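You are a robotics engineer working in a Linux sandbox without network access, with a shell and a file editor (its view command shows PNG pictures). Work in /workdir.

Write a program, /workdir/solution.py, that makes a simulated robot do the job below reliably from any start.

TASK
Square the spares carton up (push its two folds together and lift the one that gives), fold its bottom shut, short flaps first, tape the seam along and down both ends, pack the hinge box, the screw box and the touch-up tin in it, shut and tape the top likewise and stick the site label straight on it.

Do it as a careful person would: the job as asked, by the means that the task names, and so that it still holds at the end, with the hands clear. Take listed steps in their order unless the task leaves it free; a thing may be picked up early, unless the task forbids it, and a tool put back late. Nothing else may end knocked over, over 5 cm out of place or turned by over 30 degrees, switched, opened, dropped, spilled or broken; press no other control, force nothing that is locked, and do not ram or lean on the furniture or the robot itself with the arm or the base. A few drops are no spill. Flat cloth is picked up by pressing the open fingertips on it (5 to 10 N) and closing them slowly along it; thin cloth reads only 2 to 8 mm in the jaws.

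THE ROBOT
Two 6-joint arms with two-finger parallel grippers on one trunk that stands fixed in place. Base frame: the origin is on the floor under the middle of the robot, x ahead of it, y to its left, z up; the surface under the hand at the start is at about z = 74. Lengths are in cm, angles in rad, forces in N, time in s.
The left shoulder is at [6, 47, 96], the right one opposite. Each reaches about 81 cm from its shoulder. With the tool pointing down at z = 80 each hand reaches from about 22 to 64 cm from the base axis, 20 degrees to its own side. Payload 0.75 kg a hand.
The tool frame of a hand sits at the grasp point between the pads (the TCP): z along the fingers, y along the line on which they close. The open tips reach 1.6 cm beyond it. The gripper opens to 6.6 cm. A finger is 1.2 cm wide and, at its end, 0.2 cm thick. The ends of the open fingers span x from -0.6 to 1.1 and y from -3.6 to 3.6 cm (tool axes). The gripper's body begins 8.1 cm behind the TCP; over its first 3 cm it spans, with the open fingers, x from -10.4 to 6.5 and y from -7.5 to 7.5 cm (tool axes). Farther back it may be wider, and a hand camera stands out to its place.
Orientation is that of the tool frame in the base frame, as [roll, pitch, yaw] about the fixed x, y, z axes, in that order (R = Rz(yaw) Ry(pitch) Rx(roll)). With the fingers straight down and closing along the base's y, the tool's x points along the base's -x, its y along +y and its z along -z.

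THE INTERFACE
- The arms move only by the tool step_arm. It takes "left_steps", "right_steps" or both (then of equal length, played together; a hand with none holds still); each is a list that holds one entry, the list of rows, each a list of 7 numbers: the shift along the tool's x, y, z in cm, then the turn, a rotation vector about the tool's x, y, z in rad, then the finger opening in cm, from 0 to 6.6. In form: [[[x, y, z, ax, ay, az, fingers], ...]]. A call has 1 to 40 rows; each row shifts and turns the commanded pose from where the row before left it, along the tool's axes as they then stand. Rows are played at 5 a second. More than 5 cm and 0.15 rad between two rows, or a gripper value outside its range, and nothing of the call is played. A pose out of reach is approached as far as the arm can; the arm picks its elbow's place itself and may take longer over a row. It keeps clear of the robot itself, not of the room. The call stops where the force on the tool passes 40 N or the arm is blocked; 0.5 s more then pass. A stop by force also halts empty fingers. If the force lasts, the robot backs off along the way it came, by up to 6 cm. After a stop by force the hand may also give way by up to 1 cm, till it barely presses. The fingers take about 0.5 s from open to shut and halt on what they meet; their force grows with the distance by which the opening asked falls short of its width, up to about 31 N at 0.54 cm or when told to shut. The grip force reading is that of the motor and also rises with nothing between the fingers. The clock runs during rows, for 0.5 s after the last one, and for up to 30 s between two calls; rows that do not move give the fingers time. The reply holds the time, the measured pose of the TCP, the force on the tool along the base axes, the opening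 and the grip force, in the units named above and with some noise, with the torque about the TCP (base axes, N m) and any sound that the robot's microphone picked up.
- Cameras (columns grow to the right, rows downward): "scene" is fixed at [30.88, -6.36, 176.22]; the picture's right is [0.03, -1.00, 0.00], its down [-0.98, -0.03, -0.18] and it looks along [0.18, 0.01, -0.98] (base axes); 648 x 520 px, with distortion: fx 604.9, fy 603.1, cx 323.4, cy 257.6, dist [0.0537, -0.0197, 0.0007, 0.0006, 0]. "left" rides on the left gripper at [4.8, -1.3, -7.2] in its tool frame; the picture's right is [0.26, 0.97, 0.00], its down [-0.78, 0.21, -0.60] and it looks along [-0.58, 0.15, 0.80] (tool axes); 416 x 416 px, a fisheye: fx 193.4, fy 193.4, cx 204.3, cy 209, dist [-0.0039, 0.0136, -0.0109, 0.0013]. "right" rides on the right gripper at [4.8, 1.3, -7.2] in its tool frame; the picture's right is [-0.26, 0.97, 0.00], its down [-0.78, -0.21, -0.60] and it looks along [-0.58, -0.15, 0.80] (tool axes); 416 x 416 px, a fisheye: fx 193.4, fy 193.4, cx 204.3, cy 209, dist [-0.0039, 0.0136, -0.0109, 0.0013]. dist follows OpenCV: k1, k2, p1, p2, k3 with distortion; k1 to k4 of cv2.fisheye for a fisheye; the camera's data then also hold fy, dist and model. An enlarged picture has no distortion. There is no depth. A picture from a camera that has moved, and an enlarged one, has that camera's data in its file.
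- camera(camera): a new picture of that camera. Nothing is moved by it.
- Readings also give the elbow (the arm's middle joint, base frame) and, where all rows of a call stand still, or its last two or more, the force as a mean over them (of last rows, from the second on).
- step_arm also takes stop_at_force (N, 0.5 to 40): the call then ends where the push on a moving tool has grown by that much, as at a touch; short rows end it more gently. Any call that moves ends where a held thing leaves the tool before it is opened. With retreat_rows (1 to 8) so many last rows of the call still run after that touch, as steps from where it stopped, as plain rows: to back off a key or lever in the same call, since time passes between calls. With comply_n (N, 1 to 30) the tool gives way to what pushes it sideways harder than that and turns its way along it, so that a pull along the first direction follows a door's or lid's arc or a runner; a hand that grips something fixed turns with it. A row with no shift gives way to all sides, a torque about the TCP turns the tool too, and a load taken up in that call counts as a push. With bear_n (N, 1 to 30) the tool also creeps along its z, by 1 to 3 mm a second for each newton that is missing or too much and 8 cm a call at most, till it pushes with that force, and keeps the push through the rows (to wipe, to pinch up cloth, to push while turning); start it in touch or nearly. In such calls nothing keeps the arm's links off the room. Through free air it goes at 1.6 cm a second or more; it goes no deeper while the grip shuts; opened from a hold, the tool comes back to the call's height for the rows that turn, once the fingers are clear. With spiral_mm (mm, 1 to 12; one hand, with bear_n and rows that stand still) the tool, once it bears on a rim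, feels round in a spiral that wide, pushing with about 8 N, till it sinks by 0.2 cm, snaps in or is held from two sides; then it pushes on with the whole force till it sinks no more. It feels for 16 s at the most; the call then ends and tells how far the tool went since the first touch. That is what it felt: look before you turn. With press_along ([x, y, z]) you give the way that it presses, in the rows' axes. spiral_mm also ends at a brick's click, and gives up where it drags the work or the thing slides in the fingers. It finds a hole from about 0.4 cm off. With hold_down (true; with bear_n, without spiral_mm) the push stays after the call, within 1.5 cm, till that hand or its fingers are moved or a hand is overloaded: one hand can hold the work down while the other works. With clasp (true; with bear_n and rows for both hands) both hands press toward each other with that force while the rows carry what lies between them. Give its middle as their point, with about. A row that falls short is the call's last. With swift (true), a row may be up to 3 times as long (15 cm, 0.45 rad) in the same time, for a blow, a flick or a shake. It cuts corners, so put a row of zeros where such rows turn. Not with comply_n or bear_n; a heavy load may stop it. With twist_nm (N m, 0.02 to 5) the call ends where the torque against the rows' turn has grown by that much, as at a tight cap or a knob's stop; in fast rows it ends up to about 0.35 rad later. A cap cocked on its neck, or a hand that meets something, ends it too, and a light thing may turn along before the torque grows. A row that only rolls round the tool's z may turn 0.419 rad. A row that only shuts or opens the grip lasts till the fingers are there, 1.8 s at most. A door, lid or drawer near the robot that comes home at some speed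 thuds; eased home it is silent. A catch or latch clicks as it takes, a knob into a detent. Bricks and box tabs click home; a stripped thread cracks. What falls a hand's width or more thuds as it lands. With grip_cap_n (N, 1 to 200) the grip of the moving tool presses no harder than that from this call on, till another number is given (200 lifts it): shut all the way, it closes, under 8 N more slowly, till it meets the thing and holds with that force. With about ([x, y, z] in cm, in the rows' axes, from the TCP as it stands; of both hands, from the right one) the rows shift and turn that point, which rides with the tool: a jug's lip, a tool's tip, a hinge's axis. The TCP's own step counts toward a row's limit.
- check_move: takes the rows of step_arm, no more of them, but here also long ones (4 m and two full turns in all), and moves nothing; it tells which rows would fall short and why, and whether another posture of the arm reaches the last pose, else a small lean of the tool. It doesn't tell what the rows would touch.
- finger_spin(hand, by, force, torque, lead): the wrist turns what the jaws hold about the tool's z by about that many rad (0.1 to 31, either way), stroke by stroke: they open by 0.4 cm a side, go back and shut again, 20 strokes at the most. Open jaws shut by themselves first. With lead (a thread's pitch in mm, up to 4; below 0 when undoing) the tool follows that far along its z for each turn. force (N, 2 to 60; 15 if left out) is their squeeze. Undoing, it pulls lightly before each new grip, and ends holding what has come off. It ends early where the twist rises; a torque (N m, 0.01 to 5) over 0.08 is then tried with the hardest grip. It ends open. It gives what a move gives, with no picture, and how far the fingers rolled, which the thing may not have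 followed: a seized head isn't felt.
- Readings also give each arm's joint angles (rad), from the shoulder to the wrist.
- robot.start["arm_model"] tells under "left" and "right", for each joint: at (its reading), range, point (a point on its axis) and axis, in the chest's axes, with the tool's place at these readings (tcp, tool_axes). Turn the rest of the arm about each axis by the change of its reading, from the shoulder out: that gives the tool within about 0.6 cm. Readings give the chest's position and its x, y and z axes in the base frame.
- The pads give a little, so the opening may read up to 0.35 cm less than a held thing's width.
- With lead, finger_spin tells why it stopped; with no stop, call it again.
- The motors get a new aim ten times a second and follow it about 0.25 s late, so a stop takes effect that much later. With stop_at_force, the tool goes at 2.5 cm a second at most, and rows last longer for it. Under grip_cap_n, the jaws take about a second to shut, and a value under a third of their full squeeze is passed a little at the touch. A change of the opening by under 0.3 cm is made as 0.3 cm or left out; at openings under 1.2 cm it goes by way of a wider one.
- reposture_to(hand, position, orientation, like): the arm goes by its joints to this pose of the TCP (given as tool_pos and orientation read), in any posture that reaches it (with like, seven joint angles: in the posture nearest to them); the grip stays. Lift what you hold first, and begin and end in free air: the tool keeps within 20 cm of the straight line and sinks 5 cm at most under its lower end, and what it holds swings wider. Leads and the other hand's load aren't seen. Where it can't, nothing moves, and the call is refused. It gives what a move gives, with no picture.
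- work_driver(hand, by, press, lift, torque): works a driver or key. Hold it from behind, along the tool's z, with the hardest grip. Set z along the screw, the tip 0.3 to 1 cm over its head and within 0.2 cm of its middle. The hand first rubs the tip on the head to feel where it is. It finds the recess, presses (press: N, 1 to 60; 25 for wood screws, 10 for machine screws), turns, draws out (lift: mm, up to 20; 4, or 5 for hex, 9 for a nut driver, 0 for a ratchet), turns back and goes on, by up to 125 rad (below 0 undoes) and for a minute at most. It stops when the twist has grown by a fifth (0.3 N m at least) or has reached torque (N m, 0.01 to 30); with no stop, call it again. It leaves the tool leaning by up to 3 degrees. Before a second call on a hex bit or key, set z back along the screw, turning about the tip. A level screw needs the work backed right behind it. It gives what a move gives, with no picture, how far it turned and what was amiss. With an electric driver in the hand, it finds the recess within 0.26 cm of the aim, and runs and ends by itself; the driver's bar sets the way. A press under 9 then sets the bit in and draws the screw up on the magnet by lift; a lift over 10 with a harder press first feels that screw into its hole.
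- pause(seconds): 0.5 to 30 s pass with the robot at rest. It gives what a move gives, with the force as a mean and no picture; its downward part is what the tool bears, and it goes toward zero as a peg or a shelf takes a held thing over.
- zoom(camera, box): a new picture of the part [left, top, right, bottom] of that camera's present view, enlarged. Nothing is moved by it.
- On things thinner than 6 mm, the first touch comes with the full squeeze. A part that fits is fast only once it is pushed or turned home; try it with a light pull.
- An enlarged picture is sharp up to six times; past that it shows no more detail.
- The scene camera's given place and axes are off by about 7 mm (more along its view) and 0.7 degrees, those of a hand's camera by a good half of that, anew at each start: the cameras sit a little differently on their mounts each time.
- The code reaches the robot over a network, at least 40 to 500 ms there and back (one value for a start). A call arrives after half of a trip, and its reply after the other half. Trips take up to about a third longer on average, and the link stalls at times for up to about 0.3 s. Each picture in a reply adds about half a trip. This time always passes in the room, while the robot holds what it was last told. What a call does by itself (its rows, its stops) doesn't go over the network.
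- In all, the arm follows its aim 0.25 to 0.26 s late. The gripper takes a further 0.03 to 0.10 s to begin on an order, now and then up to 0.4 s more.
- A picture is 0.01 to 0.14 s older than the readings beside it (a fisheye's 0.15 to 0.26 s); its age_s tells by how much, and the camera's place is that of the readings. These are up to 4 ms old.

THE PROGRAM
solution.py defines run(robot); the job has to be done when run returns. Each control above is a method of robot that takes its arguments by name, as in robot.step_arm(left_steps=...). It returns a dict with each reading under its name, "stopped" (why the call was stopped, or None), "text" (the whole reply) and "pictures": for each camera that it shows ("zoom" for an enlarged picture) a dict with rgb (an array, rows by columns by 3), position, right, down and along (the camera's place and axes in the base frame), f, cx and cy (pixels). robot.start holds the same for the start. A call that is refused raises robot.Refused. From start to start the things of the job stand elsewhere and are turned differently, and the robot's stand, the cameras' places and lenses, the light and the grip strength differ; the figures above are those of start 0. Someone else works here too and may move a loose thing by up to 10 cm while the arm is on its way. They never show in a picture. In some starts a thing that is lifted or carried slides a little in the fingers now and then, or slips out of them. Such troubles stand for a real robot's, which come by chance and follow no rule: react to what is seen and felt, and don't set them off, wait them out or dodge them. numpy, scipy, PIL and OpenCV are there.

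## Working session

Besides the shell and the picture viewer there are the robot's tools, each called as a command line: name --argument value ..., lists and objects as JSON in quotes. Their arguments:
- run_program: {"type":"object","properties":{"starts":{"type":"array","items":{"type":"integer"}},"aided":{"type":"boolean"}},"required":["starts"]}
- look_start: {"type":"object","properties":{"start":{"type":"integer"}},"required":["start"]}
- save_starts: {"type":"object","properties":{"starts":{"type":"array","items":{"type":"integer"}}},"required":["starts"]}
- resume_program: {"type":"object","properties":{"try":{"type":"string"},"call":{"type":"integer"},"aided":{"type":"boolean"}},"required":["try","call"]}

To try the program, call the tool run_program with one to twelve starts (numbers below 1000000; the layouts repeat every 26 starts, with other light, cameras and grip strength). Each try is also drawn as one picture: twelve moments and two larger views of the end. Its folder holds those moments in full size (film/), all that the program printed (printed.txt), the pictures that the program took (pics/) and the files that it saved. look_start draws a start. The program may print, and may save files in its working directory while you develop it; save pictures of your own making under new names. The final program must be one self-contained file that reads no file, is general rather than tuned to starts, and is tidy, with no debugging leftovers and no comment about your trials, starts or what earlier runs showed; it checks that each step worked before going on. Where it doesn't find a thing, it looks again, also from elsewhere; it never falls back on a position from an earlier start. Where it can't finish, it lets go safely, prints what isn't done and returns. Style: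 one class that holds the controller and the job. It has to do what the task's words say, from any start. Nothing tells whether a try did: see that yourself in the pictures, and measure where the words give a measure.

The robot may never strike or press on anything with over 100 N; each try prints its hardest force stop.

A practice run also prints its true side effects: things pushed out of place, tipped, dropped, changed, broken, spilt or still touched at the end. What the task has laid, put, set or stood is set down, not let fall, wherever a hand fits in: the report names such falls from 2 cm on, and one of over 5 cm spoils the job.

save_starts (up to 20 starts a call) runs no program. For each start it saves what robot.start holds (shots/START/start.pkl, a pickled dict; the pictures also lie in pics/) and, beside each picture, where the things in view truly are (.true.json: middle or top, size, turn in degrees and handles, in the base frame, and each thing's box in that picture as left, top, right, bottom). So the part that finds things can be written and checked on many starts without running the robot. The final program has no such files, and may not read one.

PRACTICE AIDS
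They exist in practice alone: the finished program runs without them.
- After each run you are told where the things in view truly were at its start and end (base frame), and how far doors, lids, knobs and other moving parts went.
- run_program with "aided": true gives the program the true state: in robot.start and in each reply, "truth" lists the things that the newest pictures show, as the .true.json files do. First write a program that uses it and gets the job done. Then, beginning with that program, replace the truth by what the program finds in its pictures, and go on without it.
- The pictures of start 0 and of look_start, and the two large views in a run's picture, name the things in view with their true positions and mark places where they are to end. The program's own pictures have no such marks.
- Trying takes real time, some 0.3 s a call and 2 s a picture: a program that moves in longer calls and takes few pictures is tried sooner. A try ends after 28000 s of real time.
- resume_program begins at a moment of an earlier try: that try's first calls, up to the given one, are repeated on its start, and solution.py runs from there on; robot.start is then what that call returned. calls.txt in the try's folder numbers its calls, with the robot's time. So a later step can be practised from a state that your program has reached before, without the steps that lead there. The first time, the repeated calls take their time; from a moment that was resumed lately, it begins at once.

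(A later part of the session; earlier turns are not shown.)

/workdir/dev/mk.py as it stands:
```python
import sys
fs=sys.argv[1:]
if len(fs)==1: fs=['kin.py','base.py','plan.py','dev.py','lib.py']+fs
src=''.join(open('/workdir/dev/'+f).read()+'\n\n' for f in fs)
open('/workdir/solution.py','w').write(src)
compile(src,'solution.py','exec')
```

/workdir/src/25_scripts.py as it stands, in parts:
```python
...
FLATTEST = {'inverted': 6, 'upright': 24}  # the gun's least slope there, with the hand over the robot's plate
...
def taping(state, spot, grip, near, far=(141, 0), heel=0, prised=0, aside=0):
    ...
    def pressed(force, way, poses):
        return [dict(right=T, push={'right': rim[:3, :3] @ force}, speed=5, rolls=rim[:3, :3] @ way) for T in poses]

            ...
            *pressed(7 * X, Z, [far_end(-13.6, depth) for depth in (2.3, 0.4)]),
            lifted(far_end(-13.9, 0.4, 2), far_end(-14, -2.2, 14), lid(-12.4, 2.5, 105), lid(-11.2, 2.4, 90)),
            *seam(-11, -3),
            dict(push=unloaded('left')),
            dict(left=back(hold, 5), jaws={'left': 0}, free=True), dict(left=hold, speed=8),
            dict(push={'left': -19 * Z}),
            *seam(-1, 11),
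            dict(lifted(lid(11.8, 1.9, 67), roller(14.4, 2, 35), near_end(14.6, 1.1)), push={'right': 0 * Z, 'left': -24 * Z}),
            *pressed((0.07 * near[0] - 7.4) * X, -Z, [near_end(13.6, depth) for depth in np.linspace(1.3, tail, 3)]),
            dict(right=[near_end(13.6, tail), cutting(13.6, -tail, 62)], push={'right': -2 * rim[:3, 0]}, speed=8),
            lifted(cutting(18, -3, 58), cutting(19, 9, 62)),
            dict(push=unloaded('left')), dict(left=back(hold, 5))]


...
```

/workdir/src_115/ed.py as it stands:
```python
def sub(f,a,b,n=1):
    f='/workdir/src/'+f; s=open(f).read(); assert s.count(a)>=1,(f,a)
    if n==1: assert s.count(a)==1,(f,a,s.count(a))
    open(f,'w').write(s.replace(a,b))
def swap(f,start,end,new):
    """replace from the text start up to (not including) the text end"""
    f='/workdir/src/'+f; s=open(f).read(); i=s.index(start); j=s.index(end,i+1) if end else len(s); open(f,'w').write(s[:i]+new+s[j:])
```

```bash
cd /workdir/src; cat 60_job.py
```

```text
    # ------------------------------------------------------------ making room

    def plan(self):
        """Chooses where on this bench each part of the work is done."""
        def shutting(state, spot):
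            rim, later = placed(spot, RIM[state]), placed(spot + DRIFT[state], RIM[state])
            return [*tucking(rim), *closing(later), *taping(state, spot + DRIFT[state], gun_grip(), NEAR[state]),
                    dict(rests=footprint(spot), passes=hull(placed(spot), 18, 0)), *(labelling(later, label_grip()) if state == 'upright' else ())]

        def starting(state, spot):
            return creasing(state, np.r_[spot[:3], 90]) + carrying(state, spot, at['shut', state])

        def filling(spot):
            return packing('hinge box', spot)[:3] + packing('screw box', spot)[:3]
        at, feeder = self.stations, self.spots['label'][:2]
        for name, script, usual in (
                (('shut', 'inverted'), lambda spot: shutting('inverted', spot), (38, -11, 148)),
                (('shut', 'upright'), lambda spot: shutting('upright', spot), (40.5, -11.5, 146)),
                ('square', lambda v: squaring(v[:3], v[3]), (44.5, np.clip(self.spots['flat'][1], -14, -6), 0, 1)),
                (('crease', 'inverted'), lambda v: standing_up(np.r_[at['square'][:3], 76], v[3:], v[:3])[4:] + starting('inverted', v),
                 (*np.clip(feeder - (16, 18), (36, -5), (39, -2)), 90, *np.clip(feeder - (21, 22), (33, -12), (38, -2)), 1)),
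                ('flip', lambda spot: sliding(at['shut', 'inverted'], spot) + flipping(spot, spot), (40, -10, 175)),
                (('crease', 'upright'), lambda spot: carrying('upright', at['flip'], spot) + filling(spot) + starting('upright', spot), (40, -2, 90))):
            at[name] = self.arrange(script, usual)
            self.reserve(script(at[name]))
        self.planned['packing'] = block(placed(at['crease', 'upright']), [27, 20, 40])

    def reserve(self, script):
        """Adds what a script sweeps near the table to the zone that is kept free of the goods."""
        balls = np.vstack([self.zone, *self.trace(script)[2]])
        self.zone = balls[balls[:, 2] - balls[:, 3] < TABLE + 7]

    def serves(self, spot, station, script, slack):
        """Whether a script that is planned for a station can be played at this spot with no more than this loss of room."""
        here, there = (self.margins(script(place), FIXED) for place in (spot, station))
        return change(spot, station) < 1 or abs(spot[2] - station[2]) < 8 and np.all(here > np.minimum(there, 1.8) - slack)

    def make_room(self, script=()):
        """Sets aside the goods that lie in the way of the work, this script included, or where the carton would keep the hand from them."""
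        def in_the_way(name):
            return gap(self.zone, self.obstacles[name]) < 1.5 or self.best_hold(name, True, ('plate', 'label', 'packing'))[1] < 0.3
        self.reserve(script)
        for _ in range(6):
            crowding = list(filter(in_the_way, GOODS))
            if not crowding:
                return
            name = max(crowding, key=lambda name: min(1, self.best_hold(name, False)[1]))
            self.park(name, self.pick(name, False))
        raise RuntimeError('the goods are still in the way')

    def free_spot(self, name, hold):
        """A free spot, not far off, for the thing in the left hand."""
        def worth(spot):
            outline = app(placed(spot), ring)
            balls = np.column_stack([outline, np.zeros(len(outline))])
            room = min(outline[:, 0].min() - self.edges[0], self.edges[1] - outline[:, 1].max(),
                       gap(self.zone, bulk(name, spot)) - 1.5, gap(balls, self.planned['packing']) - 8,
                       *(gap(balls, self.obstacles[other]) - 2 for other in ('label', 'carton', *GOODS) if other in self.obstacles))
            return min(room, 2.5) - 0.02 * norm((spot - self.spots[name])[:2])
        ring = np.array(list(itertools.product((-0.5, 0, 0.5), (-0.5, 0.5), [0.5]))) * GOODS[name]
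        spots = [np.array(spot) for spot in itertools.product(np.arange(self.edges[0] + 4, 62, 2), np.arange(self.edges[1] - 4.5, 12, -2), (0, 90))]
        options = [(spot + [0, 0, turn],) for spot in sorted(spots, key=worth, reverse=True)[:15] for turn in (0, 180)]
        return self.choose(lambda spot: parking(name, spot, hold), options, self.obstacles.keys() - {'table'})[0][0]

    def best_hold(self, name, to_pack, names=None):
        """The hold on one of the goods and the way to lift it that keep clear of all else, and the room that they leave."""
        spot, length = self.spots[name], GOODS[name][0]
        away = -2.5 * Rz(self.spots['label'][2])[:, 0]
        turns = sorted(range(0, 360, 30) if name == 'tin' else (0, 180), key=lambda turn: abs(wrap(spot[2] + turn + 20)))
        alongs = [0] if name == 'tin' else np.array((0.7, 0.4, 1) if to_pack else (0, 1, -1)) * 0.35 * (length - 5)
        styles = itertools.product((0, 16, -16), (0 * away, away), alongs, [PITCH] if to_pack else [0, 19, 35], turns)
        options = [(goods_hold(name, along, turn, pitch), draw, tilt) for tilt, draw, along, pitch, turn in styles]
        return self.choose(functools.partial(taking, name, spot), options, names or self.obstacles.keys() - {'table', name})

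    def pick(self, name, to_pack):
        """Takes one of the goods with the left hand; gives the hand's pose in the thing's frame."""
        def script():
            if not chosen or change(chosen['spot'], self.spots[name]) >= 1.5:
                chosen.update(spot=self.spots[name], style=self.best_hold(name, to_pack)[0])
            return taking(name, self.spots[name], *chosen['style'])
        chosen = {}
        steps = self.approach(name, script, 'left')
        self.play(steps, 1, 4)
        self.check_width(name)
        hold = chosen['style'][0] @ inv(self.aim('left')) @ self.tool('left')
        del self.obstacles[name]
        self.in_hand, self.load['left'] = (name, hold), goods_load(name, hold)
        self.play(steps[4:])
        return hold

    def check_width(self, name):
        if abs(self.width('left') - GOODS[name][1] - 0.05) > 0.6:
            raise RuntimeError(f'the {name} is not in the jaws')

    def put(self, name, script):
        try:
            self.play(script, 0, 3)
            self.check_width(name)
            if (self.tool('left') - self.aim('left'))[2, 3] > 1.3:
                raise RuntimeError(f'the {name} did not come down to its place')
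        except RuntimeError:
            if self.tool('left')[2, 3] < script[0]['left'][2, 3] - 2:
                self.move(left=script[0]['left'], speed=8)
            raise
        self.leave(*self.in_hand)
        self.play(script, 3)

    def leave(self, name, hold):
        """Notes that the thing which the left hand carried now lies under that hand."""
        T, self.in_hand = self.tool('left') @ inv(hold), None
        self.note(name, np.r_[T[:2, 3], math.degrees(math.atan2(T[1, 0], T[0, 0]))])

    def park(self, name, hold):
        self.put(name, parking(name, self.free_spot(name, hold), hold))
        self.find(name, [self.look('left')], 5)

    # ------------------------------------------------------------ making up the carton

    def bring_flat(self):
        """Brings the flat carton to where both hands can square it."""
        def direct(spot):
            return self.best(functools.partial(dragging, spot, station), DRAGS, FIXED)

        def by_way_of(step):
            via = self.spots['flat'] + step
            return dragging(self.spots['flat'], via, {'right': (0, -9, 1.3)}) + direct(via)

        def script():
            spot, steps = self.spots['flat'], direct(self.spots['flat'])
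            if self.margins(steps, ('label', 'gun')).min() > -1.5 or change(spot, station) < 4:
                return steps
            return self.best(by_way_of, [(6 * Rz(heading)[0],) for heading in range(0, 360, 45)], FIXED)[:4]
        station, aside = self.stations['square'][:3], self.stations['square'][3]
        for slack in np.linspace(0.7, 1.6, 7):
            if self.serves(self.locate('flat'), station, lambda spot: squaring(spot, aside), slack):
                return
            self.make_room(script())
            self.play(self.approach('flat', script))
            self.note('flat', station)
            self.withdraw()
        raise RuntimeError('the flat carton does not follow the hands')

    def lever(self):
        """Pushes the folds together and lifts the right one. Pushed too low, it does not give; too high, the pad slips over it."""
        def span():
            return norm(app(self.tool('left'), [0.6, 0, 1.6]) - app(self.tool('right'), BLADE))
        height = 1.0
        for _ in range(8):
            self.bring_flat()
            self.make_room(squaring(self.spots['flat'], self.stations['square'][3]))
            self.play(self.approach('flat', lambda: squeezing(self.spots['flat'], height)))
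            spot, shut = self.spots['flat'], span()
            if shut > 39.5:
                self.play(levering(spot))
                if 37.8 < span() < shut - 0.9:
                    return np.r_[spot, 35]
                self.play(lowering(spot), 0, 1)
            height += 0.11 if span() > 39.5 else -0.14
            self.play(lowering(spot), 1)
            self.withdraw()
        raise RuntimeError('the flat carton does not give')

    def square_up(self):
        def script():
            steps = propping(self.spots['lying'])
            if self.margins(steps, FIXED).min() < -0.8:
                raise RuntimeError('there is no room for the hands by the half open carton')
            return steps
        if self.state == 'lying' and self.spots['lying'][3] < 12:
            self.note('flat', self.spots['lying'][:3])
        if self.state == 'flat':
            spot = self.lever()
        elif self.spots['lying'][3] > 55:
            return
        else:
            self.play(self.approach('lying', script))
            spot = self.spots['lying']
        aside = self.choose(squaring, [(spot[:3], aside) for aside in range(13)], FIXED)[0][1]
        if self.transform(raising(spot, aside), 'lying', np.r_[beside(spot, aside)[:3], 75])[3] < 55:
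            raise RuntimeError('the carton did not stay open')

    def transform(self, script, state, spot):
        """Plays a script that is to leave the carton in another state at this spot, and finds it there."""
        self.spots[state], self.possible = spot, (self.state, state)
        self.play(script)
        self.note(state, spot)
        self.withdraw()
        if self.identify() != state:
            raise RuntimeError(f'the carton is still {self.state}')
        return self.spots[state]

    def review(self, state, spot):
        """Takes the hands away and finds the carton, which should now be in this state at this spot."""
        self.note(state, spot)
        self.withdraw()
        return self.locate(state)

    def inspect(self, along, across):
        """Finds the shut carton with the right hand's camera aimed at this point of its lid."""
        self.travel('right', self.above('right', app(placed(self.spots[self.state], RIM[self.state]), [along, across, 0])), 6.6)
        return self.locate(self.state)

    def stand_up(self):
        def script():
            return standing_up(self.spots['lying'], turn, station)
        home, station = self.stations['square'][:3], self.stations['crease', 'inverted']
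        if self.state == 'lying':
            for slack in (0.5, 0.8, 1.1):
                if abs(self.spots['lying'][1] - home[1]) < 1.5 or self.serves(self.spots['lying'], home, gripping, slack):
                    break
                self.play(self.approach('lying', lambda: shoving(self.spots['lying'], home)))
                self.review('lying', np.r_[home, self.spots['lying'][3]])
            turn = self.arrange(lambda turn: standing_up(self.spots['lying'], turn, station)[4:], station[3:])
            self.transform(self.approach('lying', script), 'inverted', np.r_[station[:3], 90, 0, 0, 0, 0])

    def carry(self, purpose, splay=0):
        """Brings the open carton to its station for this purpose."""
        def script():
            return self.best(functools.partial(carrying, state, self.spots[state], station, splay), zip((35, 45, 55)))
        state, station = self.state, self.stations[purpose, self.state]
        for tolerance in (1, 1.3, 2):
            if change(self.spots[state], station) < tolerance:
                return
            self.play(self.approach(state, script))
            self.review(state, np.r_[station[:3], self.spots[state][3:]])
        raise RuntimeError('the carton does not stay where it is put')

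    def fold_shorts(self):
        state = self.state
        self.carry('crease')
        self.play(self.approach(state, lambda: creasing(state, self.spots[state])))
        spot = self.review(state, np.r_[self.spots[state][:4], [RESTING[state]] * 2, self.spots[state][6:]])
        points = [app(flap(placed(spot, RIM[state]), i, RESTING[state]), [along, 0, 4]) for i in (0, 1) for along in (-3, 0, 3)]
        self.confirm('lit card', points, 'the short flaps did not stay down')

    def fold_longs(self):
        """Folds the long flaps over the short ones; the left hand goes on holding them."""
        state = self.state
        if self.spots[state][7] < 20:
            self.carry('shut')
            self.play(self.approach(state, lambda: tucking(placed(self.spots[state], RIM[state]))))
            if self.locate(state, np.r_[self.spots[state][:4], 82, 82, 0, 30])[7] < 20:
                raise RuntimeError('the first long flap did not go over the short ones')
        spot = self.spots[state]
        self.note(state, np.r_[spot[:6], 25, 40])
        self.play(self.best(closing, itertools.product([placed(spot, RIM[state])], (45, 37, 30), (15, 0, 25))))
        self.note(state, np.r_[spot[:3], [90] * 5])
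        self.find_seam()

    def find_seam(self):
        state = self.state
        rim = placed(self.inspect(-6, 2), RIM[state])
        for side in (-1, 1):
            self.confirm('lit card', app(rim, [(x, side * y, 0) for x in (-2, 0) for y in (1, 2)]), 'the long flaps are not shut')
        plain, across, turn = max(self.seam(view, rim) for view in self.latest if view['camera'] != 'left')
        if plain > 2:
            self.note(state, self.spots[state] + np.r_[across * rim[:2, 1], turn, [0] * 5])

    def turn_over(self):
        def script(spot):
            return flipping(spot, station)

        def across(spot):
            return self.best(sliding, itertools.product([spot], [station], (0, -12, 12), (32, 42, 22)))

        def along(spot):
            return drawing('inverted', spot, station)
        station = self.stations['flip']
        if self.state == 'inverted':
            for slack, shifting in ((0.8, across), (0.9, along), (1, across), (1.2, along)):
                if self.serves(self.spots['inverted'], station, script, slack):
                    break
                self.play(self.approach('inverted', lambda: shifting(self.spots['inverted'])))
                self.review('inverted', np.r_[station, [90] * 5])
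            self.make_room(script(self.spots['inverted']))
            self.transform(self.approach('inverted', lambda: script(self.spots['inverted'])), 'upright', np.r_[station, 90, 0, 0, 0, 0])
        self.carry('crease', splay=18)  # a long flap that leans in would lock the short ones

    def pack(self, name):
        if np.any(np.abs(app(inv(placed(self.spots['upright'])), placed(self.spots[name])[:3, 3])) > (11, 7.5, 1)):
            self.carry('crease')
            hold = self.pick(name, True)
            self.put(name, self.approach('upright', lambda: packing(name, self.spots['upright'], hold[2, 3])))
        del self.obstacles[name]

    # ------------------------------------------------------------ tape and label

    def take_gun(self):
        steps = self.approach('gun', lambda: self.best(fetching, itertools.product([self.spots['gun']], TWISTS, ROLLS), NEAR_GUN), 'right')
        self.play(steps, 1, 4)
        if not 1.6 < self.width('right') < 2.6:
            raise RuntimeError('the gun is not in the jaws')
        del self.obstacles['gun']
        self.stations.setdefault(('gun', self.state), self.spots['gun'])
        self.grip_on_gun = gun_grip()
        self.play(steps, 4)

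    def check_grip(self):
        """Sees how the gun now sits in the right hand."""
        views = [self.look('right'), self.look('scene')]
        T = gun_grip(self.prised()) @ inv(self.tool('right'))
        views[0]['arms'], views[1]['arms'] = np.zeros((0, 4)), carried(T, views[1]['arms'][:-len(GUN_BALLS) - 8])
        for view in views:
            view.update(mount=T @ self.eye(view), camera='known')
        spots, shares = max((self.fit(views, {'slip': (0, 0, swing)}, (1.2, 0.7, 0.4, 0.2, 0.15)) for swing in (-12, -3, 6, 16, 28, 40)),
                            key=lambda result: result[1]['slip'] - 0.006 * abs(result[0]['slip'][2]))
        if shares['slip'] < 0.3 or not 1.6 < self.width('right') < 2.6:
            raise RuntimeError('the gun has slipped')
        self.grip_on_gun = inv(slipped(spots['slip'])) @ gun_grip()
        self.load['right'] = gun_load(self.grip_on_gun)

    def gun_home(self):
        """Where the gun was last found, turned as it lay at first."""
        return np.r_[self.stations['gun', self.state][:2], self.stations['gun', 'inverted'][2]]

    def lay_gun_down(self):
        options = [(self.gun_home() + [0, 0, turn], self.grip_on_gun, roll) for turn in TWISTS for roll in (*ROLLS, 0)]
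        option = self.choose(returning, options, NEAR_GUN)[0]
        self.play(returning(*option))
        self.note('gun', option[0])

    def tape_script(self):
        """The script for taping, in the style that suits this bench and the way in which the gun now sits in the hand."""
        self.check_grip()
        if self.grip_on_gun[2, 2] > -cos(20):
            raise RuntimeError('the gun has swung too far in the jaws')
        script = functools.partial(taping, self.state, self.spots[self.state], self.grip_on_gun, near=NEAR[self.state])
        for name, values in TAPING.items():
            (value,), _ = self.choose(lambda value: script(**{name: value}), zip(values), ('plate', 'label', 'leaflet'))
            script = functools.partial(script, **{name: value})
        return script

    def prised(self):
        """How far the gun is turned between the jaws, to judge by their width."""
        return 48 * max(0, self.width('right') - 2.2)

    def lay_tape(self, script, number, aside):
        """Plays a step of the taping, and again harder and to each side till the tape is heard to take; gives how far aside that was."""
        rips, step = self.heard.count('rip'), script(prised=self.prised(), aside=aside)[number]
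        self.play([step])
        if 'rolls' not in step or self.heard.count('rip') > rips:
            return aside
        if step['rolls'][2] < 0 and all('rolls' in script()[number + i] for i in (-1, 1)) and self.prised() > 3:  # the roller has run ahead
            return aside
        for gain, more in ((1.25, 0), (1.25, 1.1), (1.25, -1.1), (1.5, 0), (1.5, 1.6), (1.5, -1.6)):
            steps = script(prised=self.prised(), aside=aside + more)
            self.play(retracing(steps[number - 1], steps[number], gain if self.prised() < 5 else 1.1))
            if self.heard.count('rip') > rips:
                return aside + more
        return None

    def tape(self):
        """Tapes the carton. One silent stretch may have been laid along with the one before it, but not two."""
        self.move(push={'left': -26 * Z})
        self.take_gun()
        self.play(self.tape_script()(), 0, 1)
        script, aside, silent, self.heard = self.tape_script(), 0, True, []
        for number, step in list(enumerate(script()))[1:]:
            taken = self.lay_tape(script, number, aside)
            if taken is None and silent:
                raise RuntimeError('the tape does not take')
            if 'rolls' in step:
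                aside, silent = (aside, True) if taken is None else (taken, False)
        if 'snap' not in self.heard:
            raise RuntimeError('the tape was not cut')

    def shut(self):
        self.fold_longs()
        self.attempt(self.tape, self.find_seam, ['right'])

    def lay_gun_aside(self):
        if self.load['right']['weight']:
            self.check_grip()
            self.lay_gun_down()
        self.withdraw()
        if not (self.taped(self.locate(self.state)) or self.taped(self.inspect(0, 0))):
            raise RuntimeError('the tape is not on the seam')

    def put_gun_back(self):
        """Sets the gun right if it has not come to lie in its place."""
        if change(self.locate('gun'), self.gun_home()) > 4:
            self.take_gun()
            self.check_grip()
            self.lay_gun_down()
        self.withdraw()

    def taped(self, spot):
        """Whether one of the latest views shows a browner band along the seam of the carton at this spot."""
        points = app(placed(spot, RIM[self.state]), grid(np.arange(-11, 12), (-1.2, 1.2, -5, 5), 0))
        for view in self.latest:
            maps, weights = self.overhead([view], points, ['rosy'])
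            contrast = (maps['rosy'] @ (0.5, 0.5, -0.5, -0.5))[weights[0].min(axis=1) > 1]
            if len(contrast) > 7 and np.median(contrast) > 0.022:
                return True
        return False

    def clear_feeder(self):
        """Chooses how to take the label, and draws the carton aside if it is in the way of that."""
        def sequel(turn, step):
            return drawing('upright', start, start + step) * bool(step.any()) + labelling(placed(start + step, RIM['upright']), label_grip(turn))

        def roomy(turn, step):
            return gap(swept[turn], bulk('upright', start + step)) > min(3, 1 + norm(step))
        peels = {turn: peeling(self.spots['label'], label_grip(turn)) for turn in (-15, -30, -45)}
        rooms = {turn: min(0.8, self.margins(script, ['plate']).min()) for turn, script in peels.items()}
        swept = {turn: np.vstack(self.trace(peels[turn])[2]) for turn in peels if rooms[turn] == max(rooms.values())}
        steps = np.pad(list(itertools.product(range(-8, 9, 2), range(-26, 1, 2))), ((0, 0), (0, 6)))
        options = sorted(itertools.product(swept, steps), key=lambda option: norm(option[1]) - 0.6 * option[0])
        for _ in range(4):
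            start = self.spots['upright']
            (turn, step), _ = self.choose(sequel, (option for option in options if roomy(*option)), FIXED)
            if not step.any():
                return label_grip(turn)
            self.play(self.approach('upright', lambda: drawing('upright', self.spots['upright'], start + step)))
            self.review('upright', start + step)
        raise RuntimeError('the carton is still in front of the feeder')

    def peel_label(self):
        self.load['left'] = NO_LOAD
        self.grip_on_label = self.clear_feeder()
        steps = self.approach('label', lambda: peeling(self.spots['label'], self.grip_on_label))
        self.play(steps, 0, 4)
        if self.width('left') > 0.35:
            raise RuntimeError('the jaws have caught the feeder')
        self.play(steps, 4)

    def lay_label(self):
        """Hangs the label over the lid, sets it straight and lays it down."""
        def script():
            return labelling(placed(self.spots['upright'], RIM['upright']), self.grip_on_label)
        self.inspect(-4, -5)
        self.play(self.approach('upright', script), 0, 2)
        for _ in range(4):
            error = self.label_error('hanging label', LABEL_START, self.looks('upright'))
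            if change(error, (0, 0, 0)) < 0.5:
                break
            self.grip_on_label = inv(placed(0.65 * error, 0)) @ self.grip_on_label
            self.play(script(), 0, 2)
        self.play(script(), 2)

    def stick_label(self):
        if self.grip_on_label is None or self.seek('label', self.spots['label'], [self.look('scene')])[0] > 0.55:
            self.peel_label()
        if self.load['left'] is LABEL_LOAD:
            self.lay_label()
        self.withdraw('left')
        self.play(smoothing(placed(self.spots['upright'], RIM['upright'])))
        self.inspect(-4, -3)
        if change(self.label_error('stuck label', LABEL_START + 1.6 * X, self.latest), (0, 0, 0)) > 2:
            print('The label is on the carton, but not straight.')
        self.withdraw()

    def label_error(self, name, place, views):
        """How far the label's near edge is off this place on the lid, and how far it is turned against the seam."""
        carton = self.spots['upright']
        frame = placed(carton) @ pose(place)
        spots, shares = max((self.fit(views, {name: np.r_[frame[:2, 3], carton[2] + turn]}, (2, 1.2, 0.7, 0.4, 0.3)) for turn in (180, 165, 195, 150, 210)),
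                            key=lambda result: result[1][name])
        if shares[name] < 0.3:
            raise RuntimeError('the label is not over the carton')
        return np.r_[app(inv(frame), [*spots[name][:2], 0])[:2], wrap(spots[name][2] - carton[2] - 180)]

    # ------------------------------------------------------------ the whole job

    def let_go(self, hands):
        """Frees the hands from the work; what they carry is put down first."""
        with contextlib.suppress(RuntimeError):
            self.relax(*hands)
        loaded = [hand for hand in hands if self.load[hand]['weight'] and self.width(hand) > 1.2]
        empty = [hand for hand in hands if hand not in loaded and self.load[hand] is not LABEL_LOAD]
        self.load.update(dict.fromkeys(empty, NO_LOAD))
        dropped = self.in_hand if 'left' in empty else None
        if dropped:
            self.leave(*dropped)
        self.move(jaws={hand: np.clip(self.width(hand) + 1, 3, 6.6) if hand in empty else self.jaw[hand] for hand in hands}, wait=2)
        for hand in hands:
            with contextlib.suppress(RuntimeError):
                self.move(**{hand: shifted(back(self.aim(hand), 3), 3 * Z)}, speed=8)
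            if hand == 'left' and hand in loaded:
                self.park(*self.in_hand)
            elif hand in loaded:
                with contextlib.suppress(RuntimeError):
                    self.check_grip()
                self.lay_gun_down()
            self.withdraw(hand)
        if dropped:
            self.find(dropped[0], [self.look('scene')])
        if self.stations and 'gun' not in self.obstacles:
            self.find('gun', self.looks('gun'), 24)

    def attempt(self, step, check, hands=HANDS, tries=5):
        """Does a step; after a mishap it frees these hands, checks how things stand and starts the step anew."""
        for number in range(tries):
            try:
                if number:
                    self.let_go(hands)
                if number and self.stations:
                    check()
                return step()
            except RuntimeError as mishap:
                if number == tries - 1:
                    raise
                self.report(mishap)

    def report(self, mishap):
        print(f'Trying again, as {mishap}.')

    def work(self):
        steps = [('look the bench over', self.survey), ('plan the work', self.plan), ('make room', self.make_room),
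                 ('square the carton up', self.square_up), ('stand it bottom up', self.stand_up),
                 ('fold the short bottom flaps', self.fold_shorts), ('shut and tape the bottom', self.shut),
                 ('lay the gun aside', self.lay_gun_aside), ('turn the carton over', self.turn_over),
                 *((f'pack the {name}', functools.partial(self.pack, name)) for name in GOODS),
                 ('fold the short top flaps', self.fold_shorts), ('shut and tape the top', self.shut), ('lay the gun aside', self.lay_gun_aside),
                 ('stick the label on', self.stick_label), ('put the gun back', self.put_gun_back)]
        for number, (_, step) in enumerate(steps):
            try:
                self.attempt(step, self.identify)
            except Exception as mishap:
                print(f'Stopping, as {mishap}. Not done: {", ".join(what for what, _ in steps[number:])}.')
                with contextlib.suppress(RuntimeError):
                    self.let_go(HANDS)
                return
        print('The carton is packed, taped and labelled.')
```

```bash
cd /workdir/src; cat dry.py dryall.sh fake.py x_job.py st.sh mk.py; ls /workdir /workdir/runs | tail -80
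```

```text
"""Whole job on a stand-in robot with perception stubbed: python3 dry.py LAYOUTS (uses ../solution.py dev build)."""
import sys,os,pickle,time,traceback,numpy as np
sys.path.insert(0,'/workdir/src'); import fake
LAY=pickle.load(open('/workdir/layouts.pkl','rb'))
src=compile(open('/workdir/solution.py').read(),'solution.py','exec')
for i in map(int,sys.argv[1:]):
    os.makedirs(f'/tmp/dry/{i}',exist_ok=True); os.chdir(f'/tmp/dry/{i}')
    if os.path.exists('log.txt'): os.remove('log.txt')
    G={'__name__':'solution'}; exec(src,G); Dev=G['Dev']; G['STIFFNESS']=G['STIFFNESS']*1e4; G['TRAIL_UP']=G['TRAIL_UP']*0; G['TRAIL_DOWN']=G['TRAIL_DOWN']*0
    class Dry(Dev):
        def survey(s):
            sp,(f,l)=LAY[i]
            f=20.7 if i in (16,19) else 35.7 if i in (12,13,24) else 30.7 if i in (0,20,25) else 25.7
            if i==1: l=48
            s.edges=(f,l)
            for n,v in sp.items(): s.note(n,v)
            s.withdraw()
        def check_grip(s): pass
        def look(s,c): return {'camera':c}
        def seam(s,*a): return (0,0,0)
        def find(s,n,*a,**k): s.note(n,s.spots[n]); return True
        def seek(s,n,*a,**k): return (1 if n==s.state else 0), s.spots[n]
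        def call(s,name,**k):
            r=Dev.call(s,name,**k); s.heard+=['rip','snap']; return r
        def width(s,h):
            if s.jaw[h]>0: return s.jaw[h]
            f=sys._getframe(1)
            if f.f_code.co_name=='check_width': return G['GOODS'][f.f_locals['name']][1]
            return 2.2 if f.f_code.co_name=='take_gun' or s.load[h]['weight'] else 0.25
        def confirm(s,*a): pass
        def taped(s,*a): return True
        def shows(s,*a): return 0
        def label_error(s,*a): return np.zeros(3)
    if os.path.exists('/workdir/src/dry_extra.py'): exec(open('/workdir/src/dry_extra.py').read())
    G['Dev']=Dry; G['STATE'],G['FIRST'],G['LAST'],G['PEEK']=None,0,99,False; G['print']=lambda *a,**k: print(*a,**k) if k else None
    f=fake.Fake(G,pickle.load(open(f'/workdir/shots/{i}/start.pkl','rb'))); t=time.time()
    G['run'](f)
    bad=[l.strip()[:230] for l in open('log.txt') if l.startswith(('FAILED','TROUBLE','  tight'))]
    bad=list(dict.fromkeys(bad))
    print(i,round(f.t),'s cpu',round(time.time()-t),*['\n    '+x for x in bad],flush=True)
#!/bin/bash
cd /workdir/src; export OMP_NUM_THREADS=1; a=(); b=(); n=0
for i in ${@:-$(seq 0 25)}; do ((n++%2)) && b+=($i) || a+=($i); done
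timeout 560 python3 dry.py ${a[@]} >/tmp/o1 2>&1 & timeout 560 python3 dry.py ${b[@]} >/tmp/o2 2>&1; wait
cat /tmp/o1 /tmp/o2 | awk '/^[0-9]+ [0-9]+ s cpu/{h=$1; n++; next} {if(h!=""){printf "\n%s:",h; h=""}; printf "%s",$0} END{print "\n" n " run"}' | sed -e 's/  */ /g' -e 's/tight //g' -e 's/:[0-9][0-9]* / /g' | cut -c1-${W:-300}
"""Stand-in robot that follows every command exactly (reach check only)."""
import sys,os,runpy,pickle,re,json,glob,numpy as np
def load():
    os.makedirs('/tmp/dry',exist_ok=True); os.chdir('/tmp/dry')
    if os.path.exists('log.txt'): os.remove('log.txt')
    G={'__name__':'solution'}; exec(compile(open('/workdir/solution.py').read(),'solution.py','exec'),G); return G
def truth(i):
    out={}
    for f in glob.glob(f'/workdir/shots/{i}/pics/*.true.json'):
        d=json.load(open(f))
        for t in (d if isinstance(d,list) else d.get('things',d)): out[t['name']]=t
    return list(out.values())
class Fake:
    class Refused(Exception): pass
    def __init__(s,G,now,sent=None,truth=()):
        s.G=G; s.now=now; s.truth=list(truth); Rot=G['Rotation']
        s.T=dict(sent) if sent else {h:G['pose'](now[h+'_tool_pos'],G['DOWN']) for h in G['HANDS']}
        s.q={h:np.delete(now[h+'_joint angles'],2) for h in s.T}; s.w={h:now[h+'_gripper_width'] for h in s.T}; s.t=0; s.start=s.reply(); s.low={}
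    def reply(s):
        r=dict(s.now,stopped=None,text='',truth=s.truth,time=s.t); r.setdefault('pictures',{})
        for h,T in s.T.items():
            r[h+'_tool_pos']=T[:3,3]; r[h+'_orientation']=s.G['Rotation'].from_matrix(T[:3,:3]).as_euler('xyz'); r[h+'_joint angles']=np.insert(s.q[h],2,0); r[h+'_gripper_width']=s.w[h]
        return r
    def step_arm(s,**k):
        G=s.G; n=0
        for h in s.T:
            rows=k.get(h+'_steps',[[]])[0]; n=max(n,len(rows))
            for row in rows:
                s.T[h]=s.T[h]@G['pose'](row[:3],G['rotation'](row[3:6])); s.q[h],sp=G['ik_near'](h,s.T[h],s.q[h]); s.w[h]=row[6]
                L=G['LIMITS']; m=min((s.q[h]-L[:,0]).min(),(L[:,1]-s.q[h]).min())
                s.low[h]=np.minimum(s.low.get(h,[99,99,99]),[sp,m,abs(s.q[h][4])])
        s.t+=n/5+0.5
        return s.reply()
    def reposture_to(s,hand,position,orientation,like):
        s.T[hand]=s.G['pose'](position,s.G['Rotation'].from_euler('xyz',orientation).as_matrix()); s.q[hand]=np.delete(like,2); return s.reply()
    def __getattr__(s,n): return lambda **k: dict(s.reply(),pictures={})
if __name__=='__main__':
    import time
    G=load()
    for i in map(int,sys.argv[1:]):
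        f=Fake(G,pickle.load(open(f'/workdir/shots/{i}/start.pkl','rb')),truth=truth(i)); t=time.time()
        try: G['run'](f); print(i,'ok',round(f.t),'s, cpu',round(time.time()-t),f.low)
        except Exception as e:
            import traceback; print(i,'FAIL',[(t.name,t.lineno) for t in traceback.extract_tb(e.__traceback__)][1:],repr(e))

REPLAN, PEEK = False, True
Dev.TRACE = ()


def run(robot):
    import traceback
    b = Dev(robot, STATE)
    if STATE and FIRST > 1 and REPLAN: b.plan(); log(b.stations)
    if STATE and STATE.endswith('t.pkl') and STATE[-6].isdigit(): b.fold_longs = lambda: (b.__dict__.pop('fold_longs'), b.find_seam())
    if STATE and FIRST > 6: b.stations.setdefault(('gun', 'inverted'), b.spots['gun'])
    try:
        b.work()
    except KeyboardInterrupt:
        pass
    except Exception as e:
        log('FAILED', repr(e), [(t.name, t.lineno) for t in traceback.extract_tb(e.__traceback__)][1:])


STATE, FIRST, LAST = None, 0, 99
#!/bin/bash
# st.sh RUN_DIR|- STATE_NAME FIRST LAST : build the dev program resuming from a saved state
cd /workdir/src; s=None; [ "$1" != - ] && s="'/workdir/runs/$1/$2.pkl'" && grep "^== $2 " ../runs/$1/log.txt
sed -i "s|^STATE, FIRST, LAST = .*|STATE, FIRST, LAST = $s, $3, $4|" x_job.py; python3 mk.py x_job.py
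"""mk.py [x_file]: no argument builds the final program; with one, the development build."""
import sys,glob,os
os.chdir(os.path.dirname(os.path.abspath(__file__)))
fs=sorted(glob.glob('[1-8]*.py'))+(['dev_overlay.py',sys.argv[1]] if len(sys.argv)>1 else ['90_run.py'])
src=''.join(open(f).read() for f in fs)
compile(src,'solution.py','exec'); open('/workdir/solution.py','w').write(src)
098_start75
099_start27
099_start33
099_start36
099_start38
099_start39
099_start40
099_start71
099_start75
100_start33
101_start27
101_start33
101_start36
101_start39
101_start40
101_start44
101_start50
101_start71
102_start39
103_start39
104_start27
104_start33
104_start36
104_start40
104_start44
104_start50
105_start106
105_start109
105_start116
105_start123
106_start109
106_start123
107_start123
108_start123
109_start44
110_start130
110_start131
110_start132
110_start133
110_start134
110_start135
110_start136
110_start137
110_start138
110_start139
110_start140
110_start141
111_start141
112_start136
113_start136
114_start130
115_start142
115_start143
115_start144
115_start145
115_start146
115_start147
115_start148
115_start149
115_start150
115_start151
115_start152
115_start153
116_start151
117_start151
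118_start151
119_start151
120_start144
121_start154
121_start155
121_start156
121_start157
121_start158
121_start159
121_start160
121_start161
121_start162
121_start163
121_start164
121_start165
```

```bash
cd /workdir/src; cat > /tmp/e.py <<'EOF'
from ed import *
sub('25_scripts.py', "*pressed((0.07 * near[0] - 7.4) * X, -Z,", "*pressed((0.07 * (FLATTEST[state] + near[0]) - 7.4) * X, -Z,")
EOF
PYTHONPATH=. python3 /tmp/e.py; ./st.sh - - 0 99; cp -r /workdir/src /workdir/src_121; time ./dryall.sh
```

```text
26 run
real	3m19.803s
user	6m16.576s
sys	0m3.412s
```

```bash
cd /workdir/src; python3 mk.py; cd ..; cp solution.py final_122.py; wc solution.py; python3 -m pyflakes solution.py 2>&1 | head; grep -n "truth\|open(\|pickle" solution.py | head; python3 -c "
import random
random.seed(5)
for l in range(26): print(l, l+26*random.randint(20,3000), end='; ')"
```

```text
  2215  14718 120636 solution.py
python3.13: No module named pyflakes
0 66846; 1 27717; 2 38690; 3 74051; 4 69944; 5 56971; 6 3594; 7 50109; 8 27048; 9 69637; 10 6042; 11 17223; 12 12570; 13 40105; 14 50480; 15 26769; 16 41070; 17 58439; 18 11380; 19 61639; 20 27086; 21 1919; 22 23604; 23 43989; 24 30288; 25 19915; 
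```

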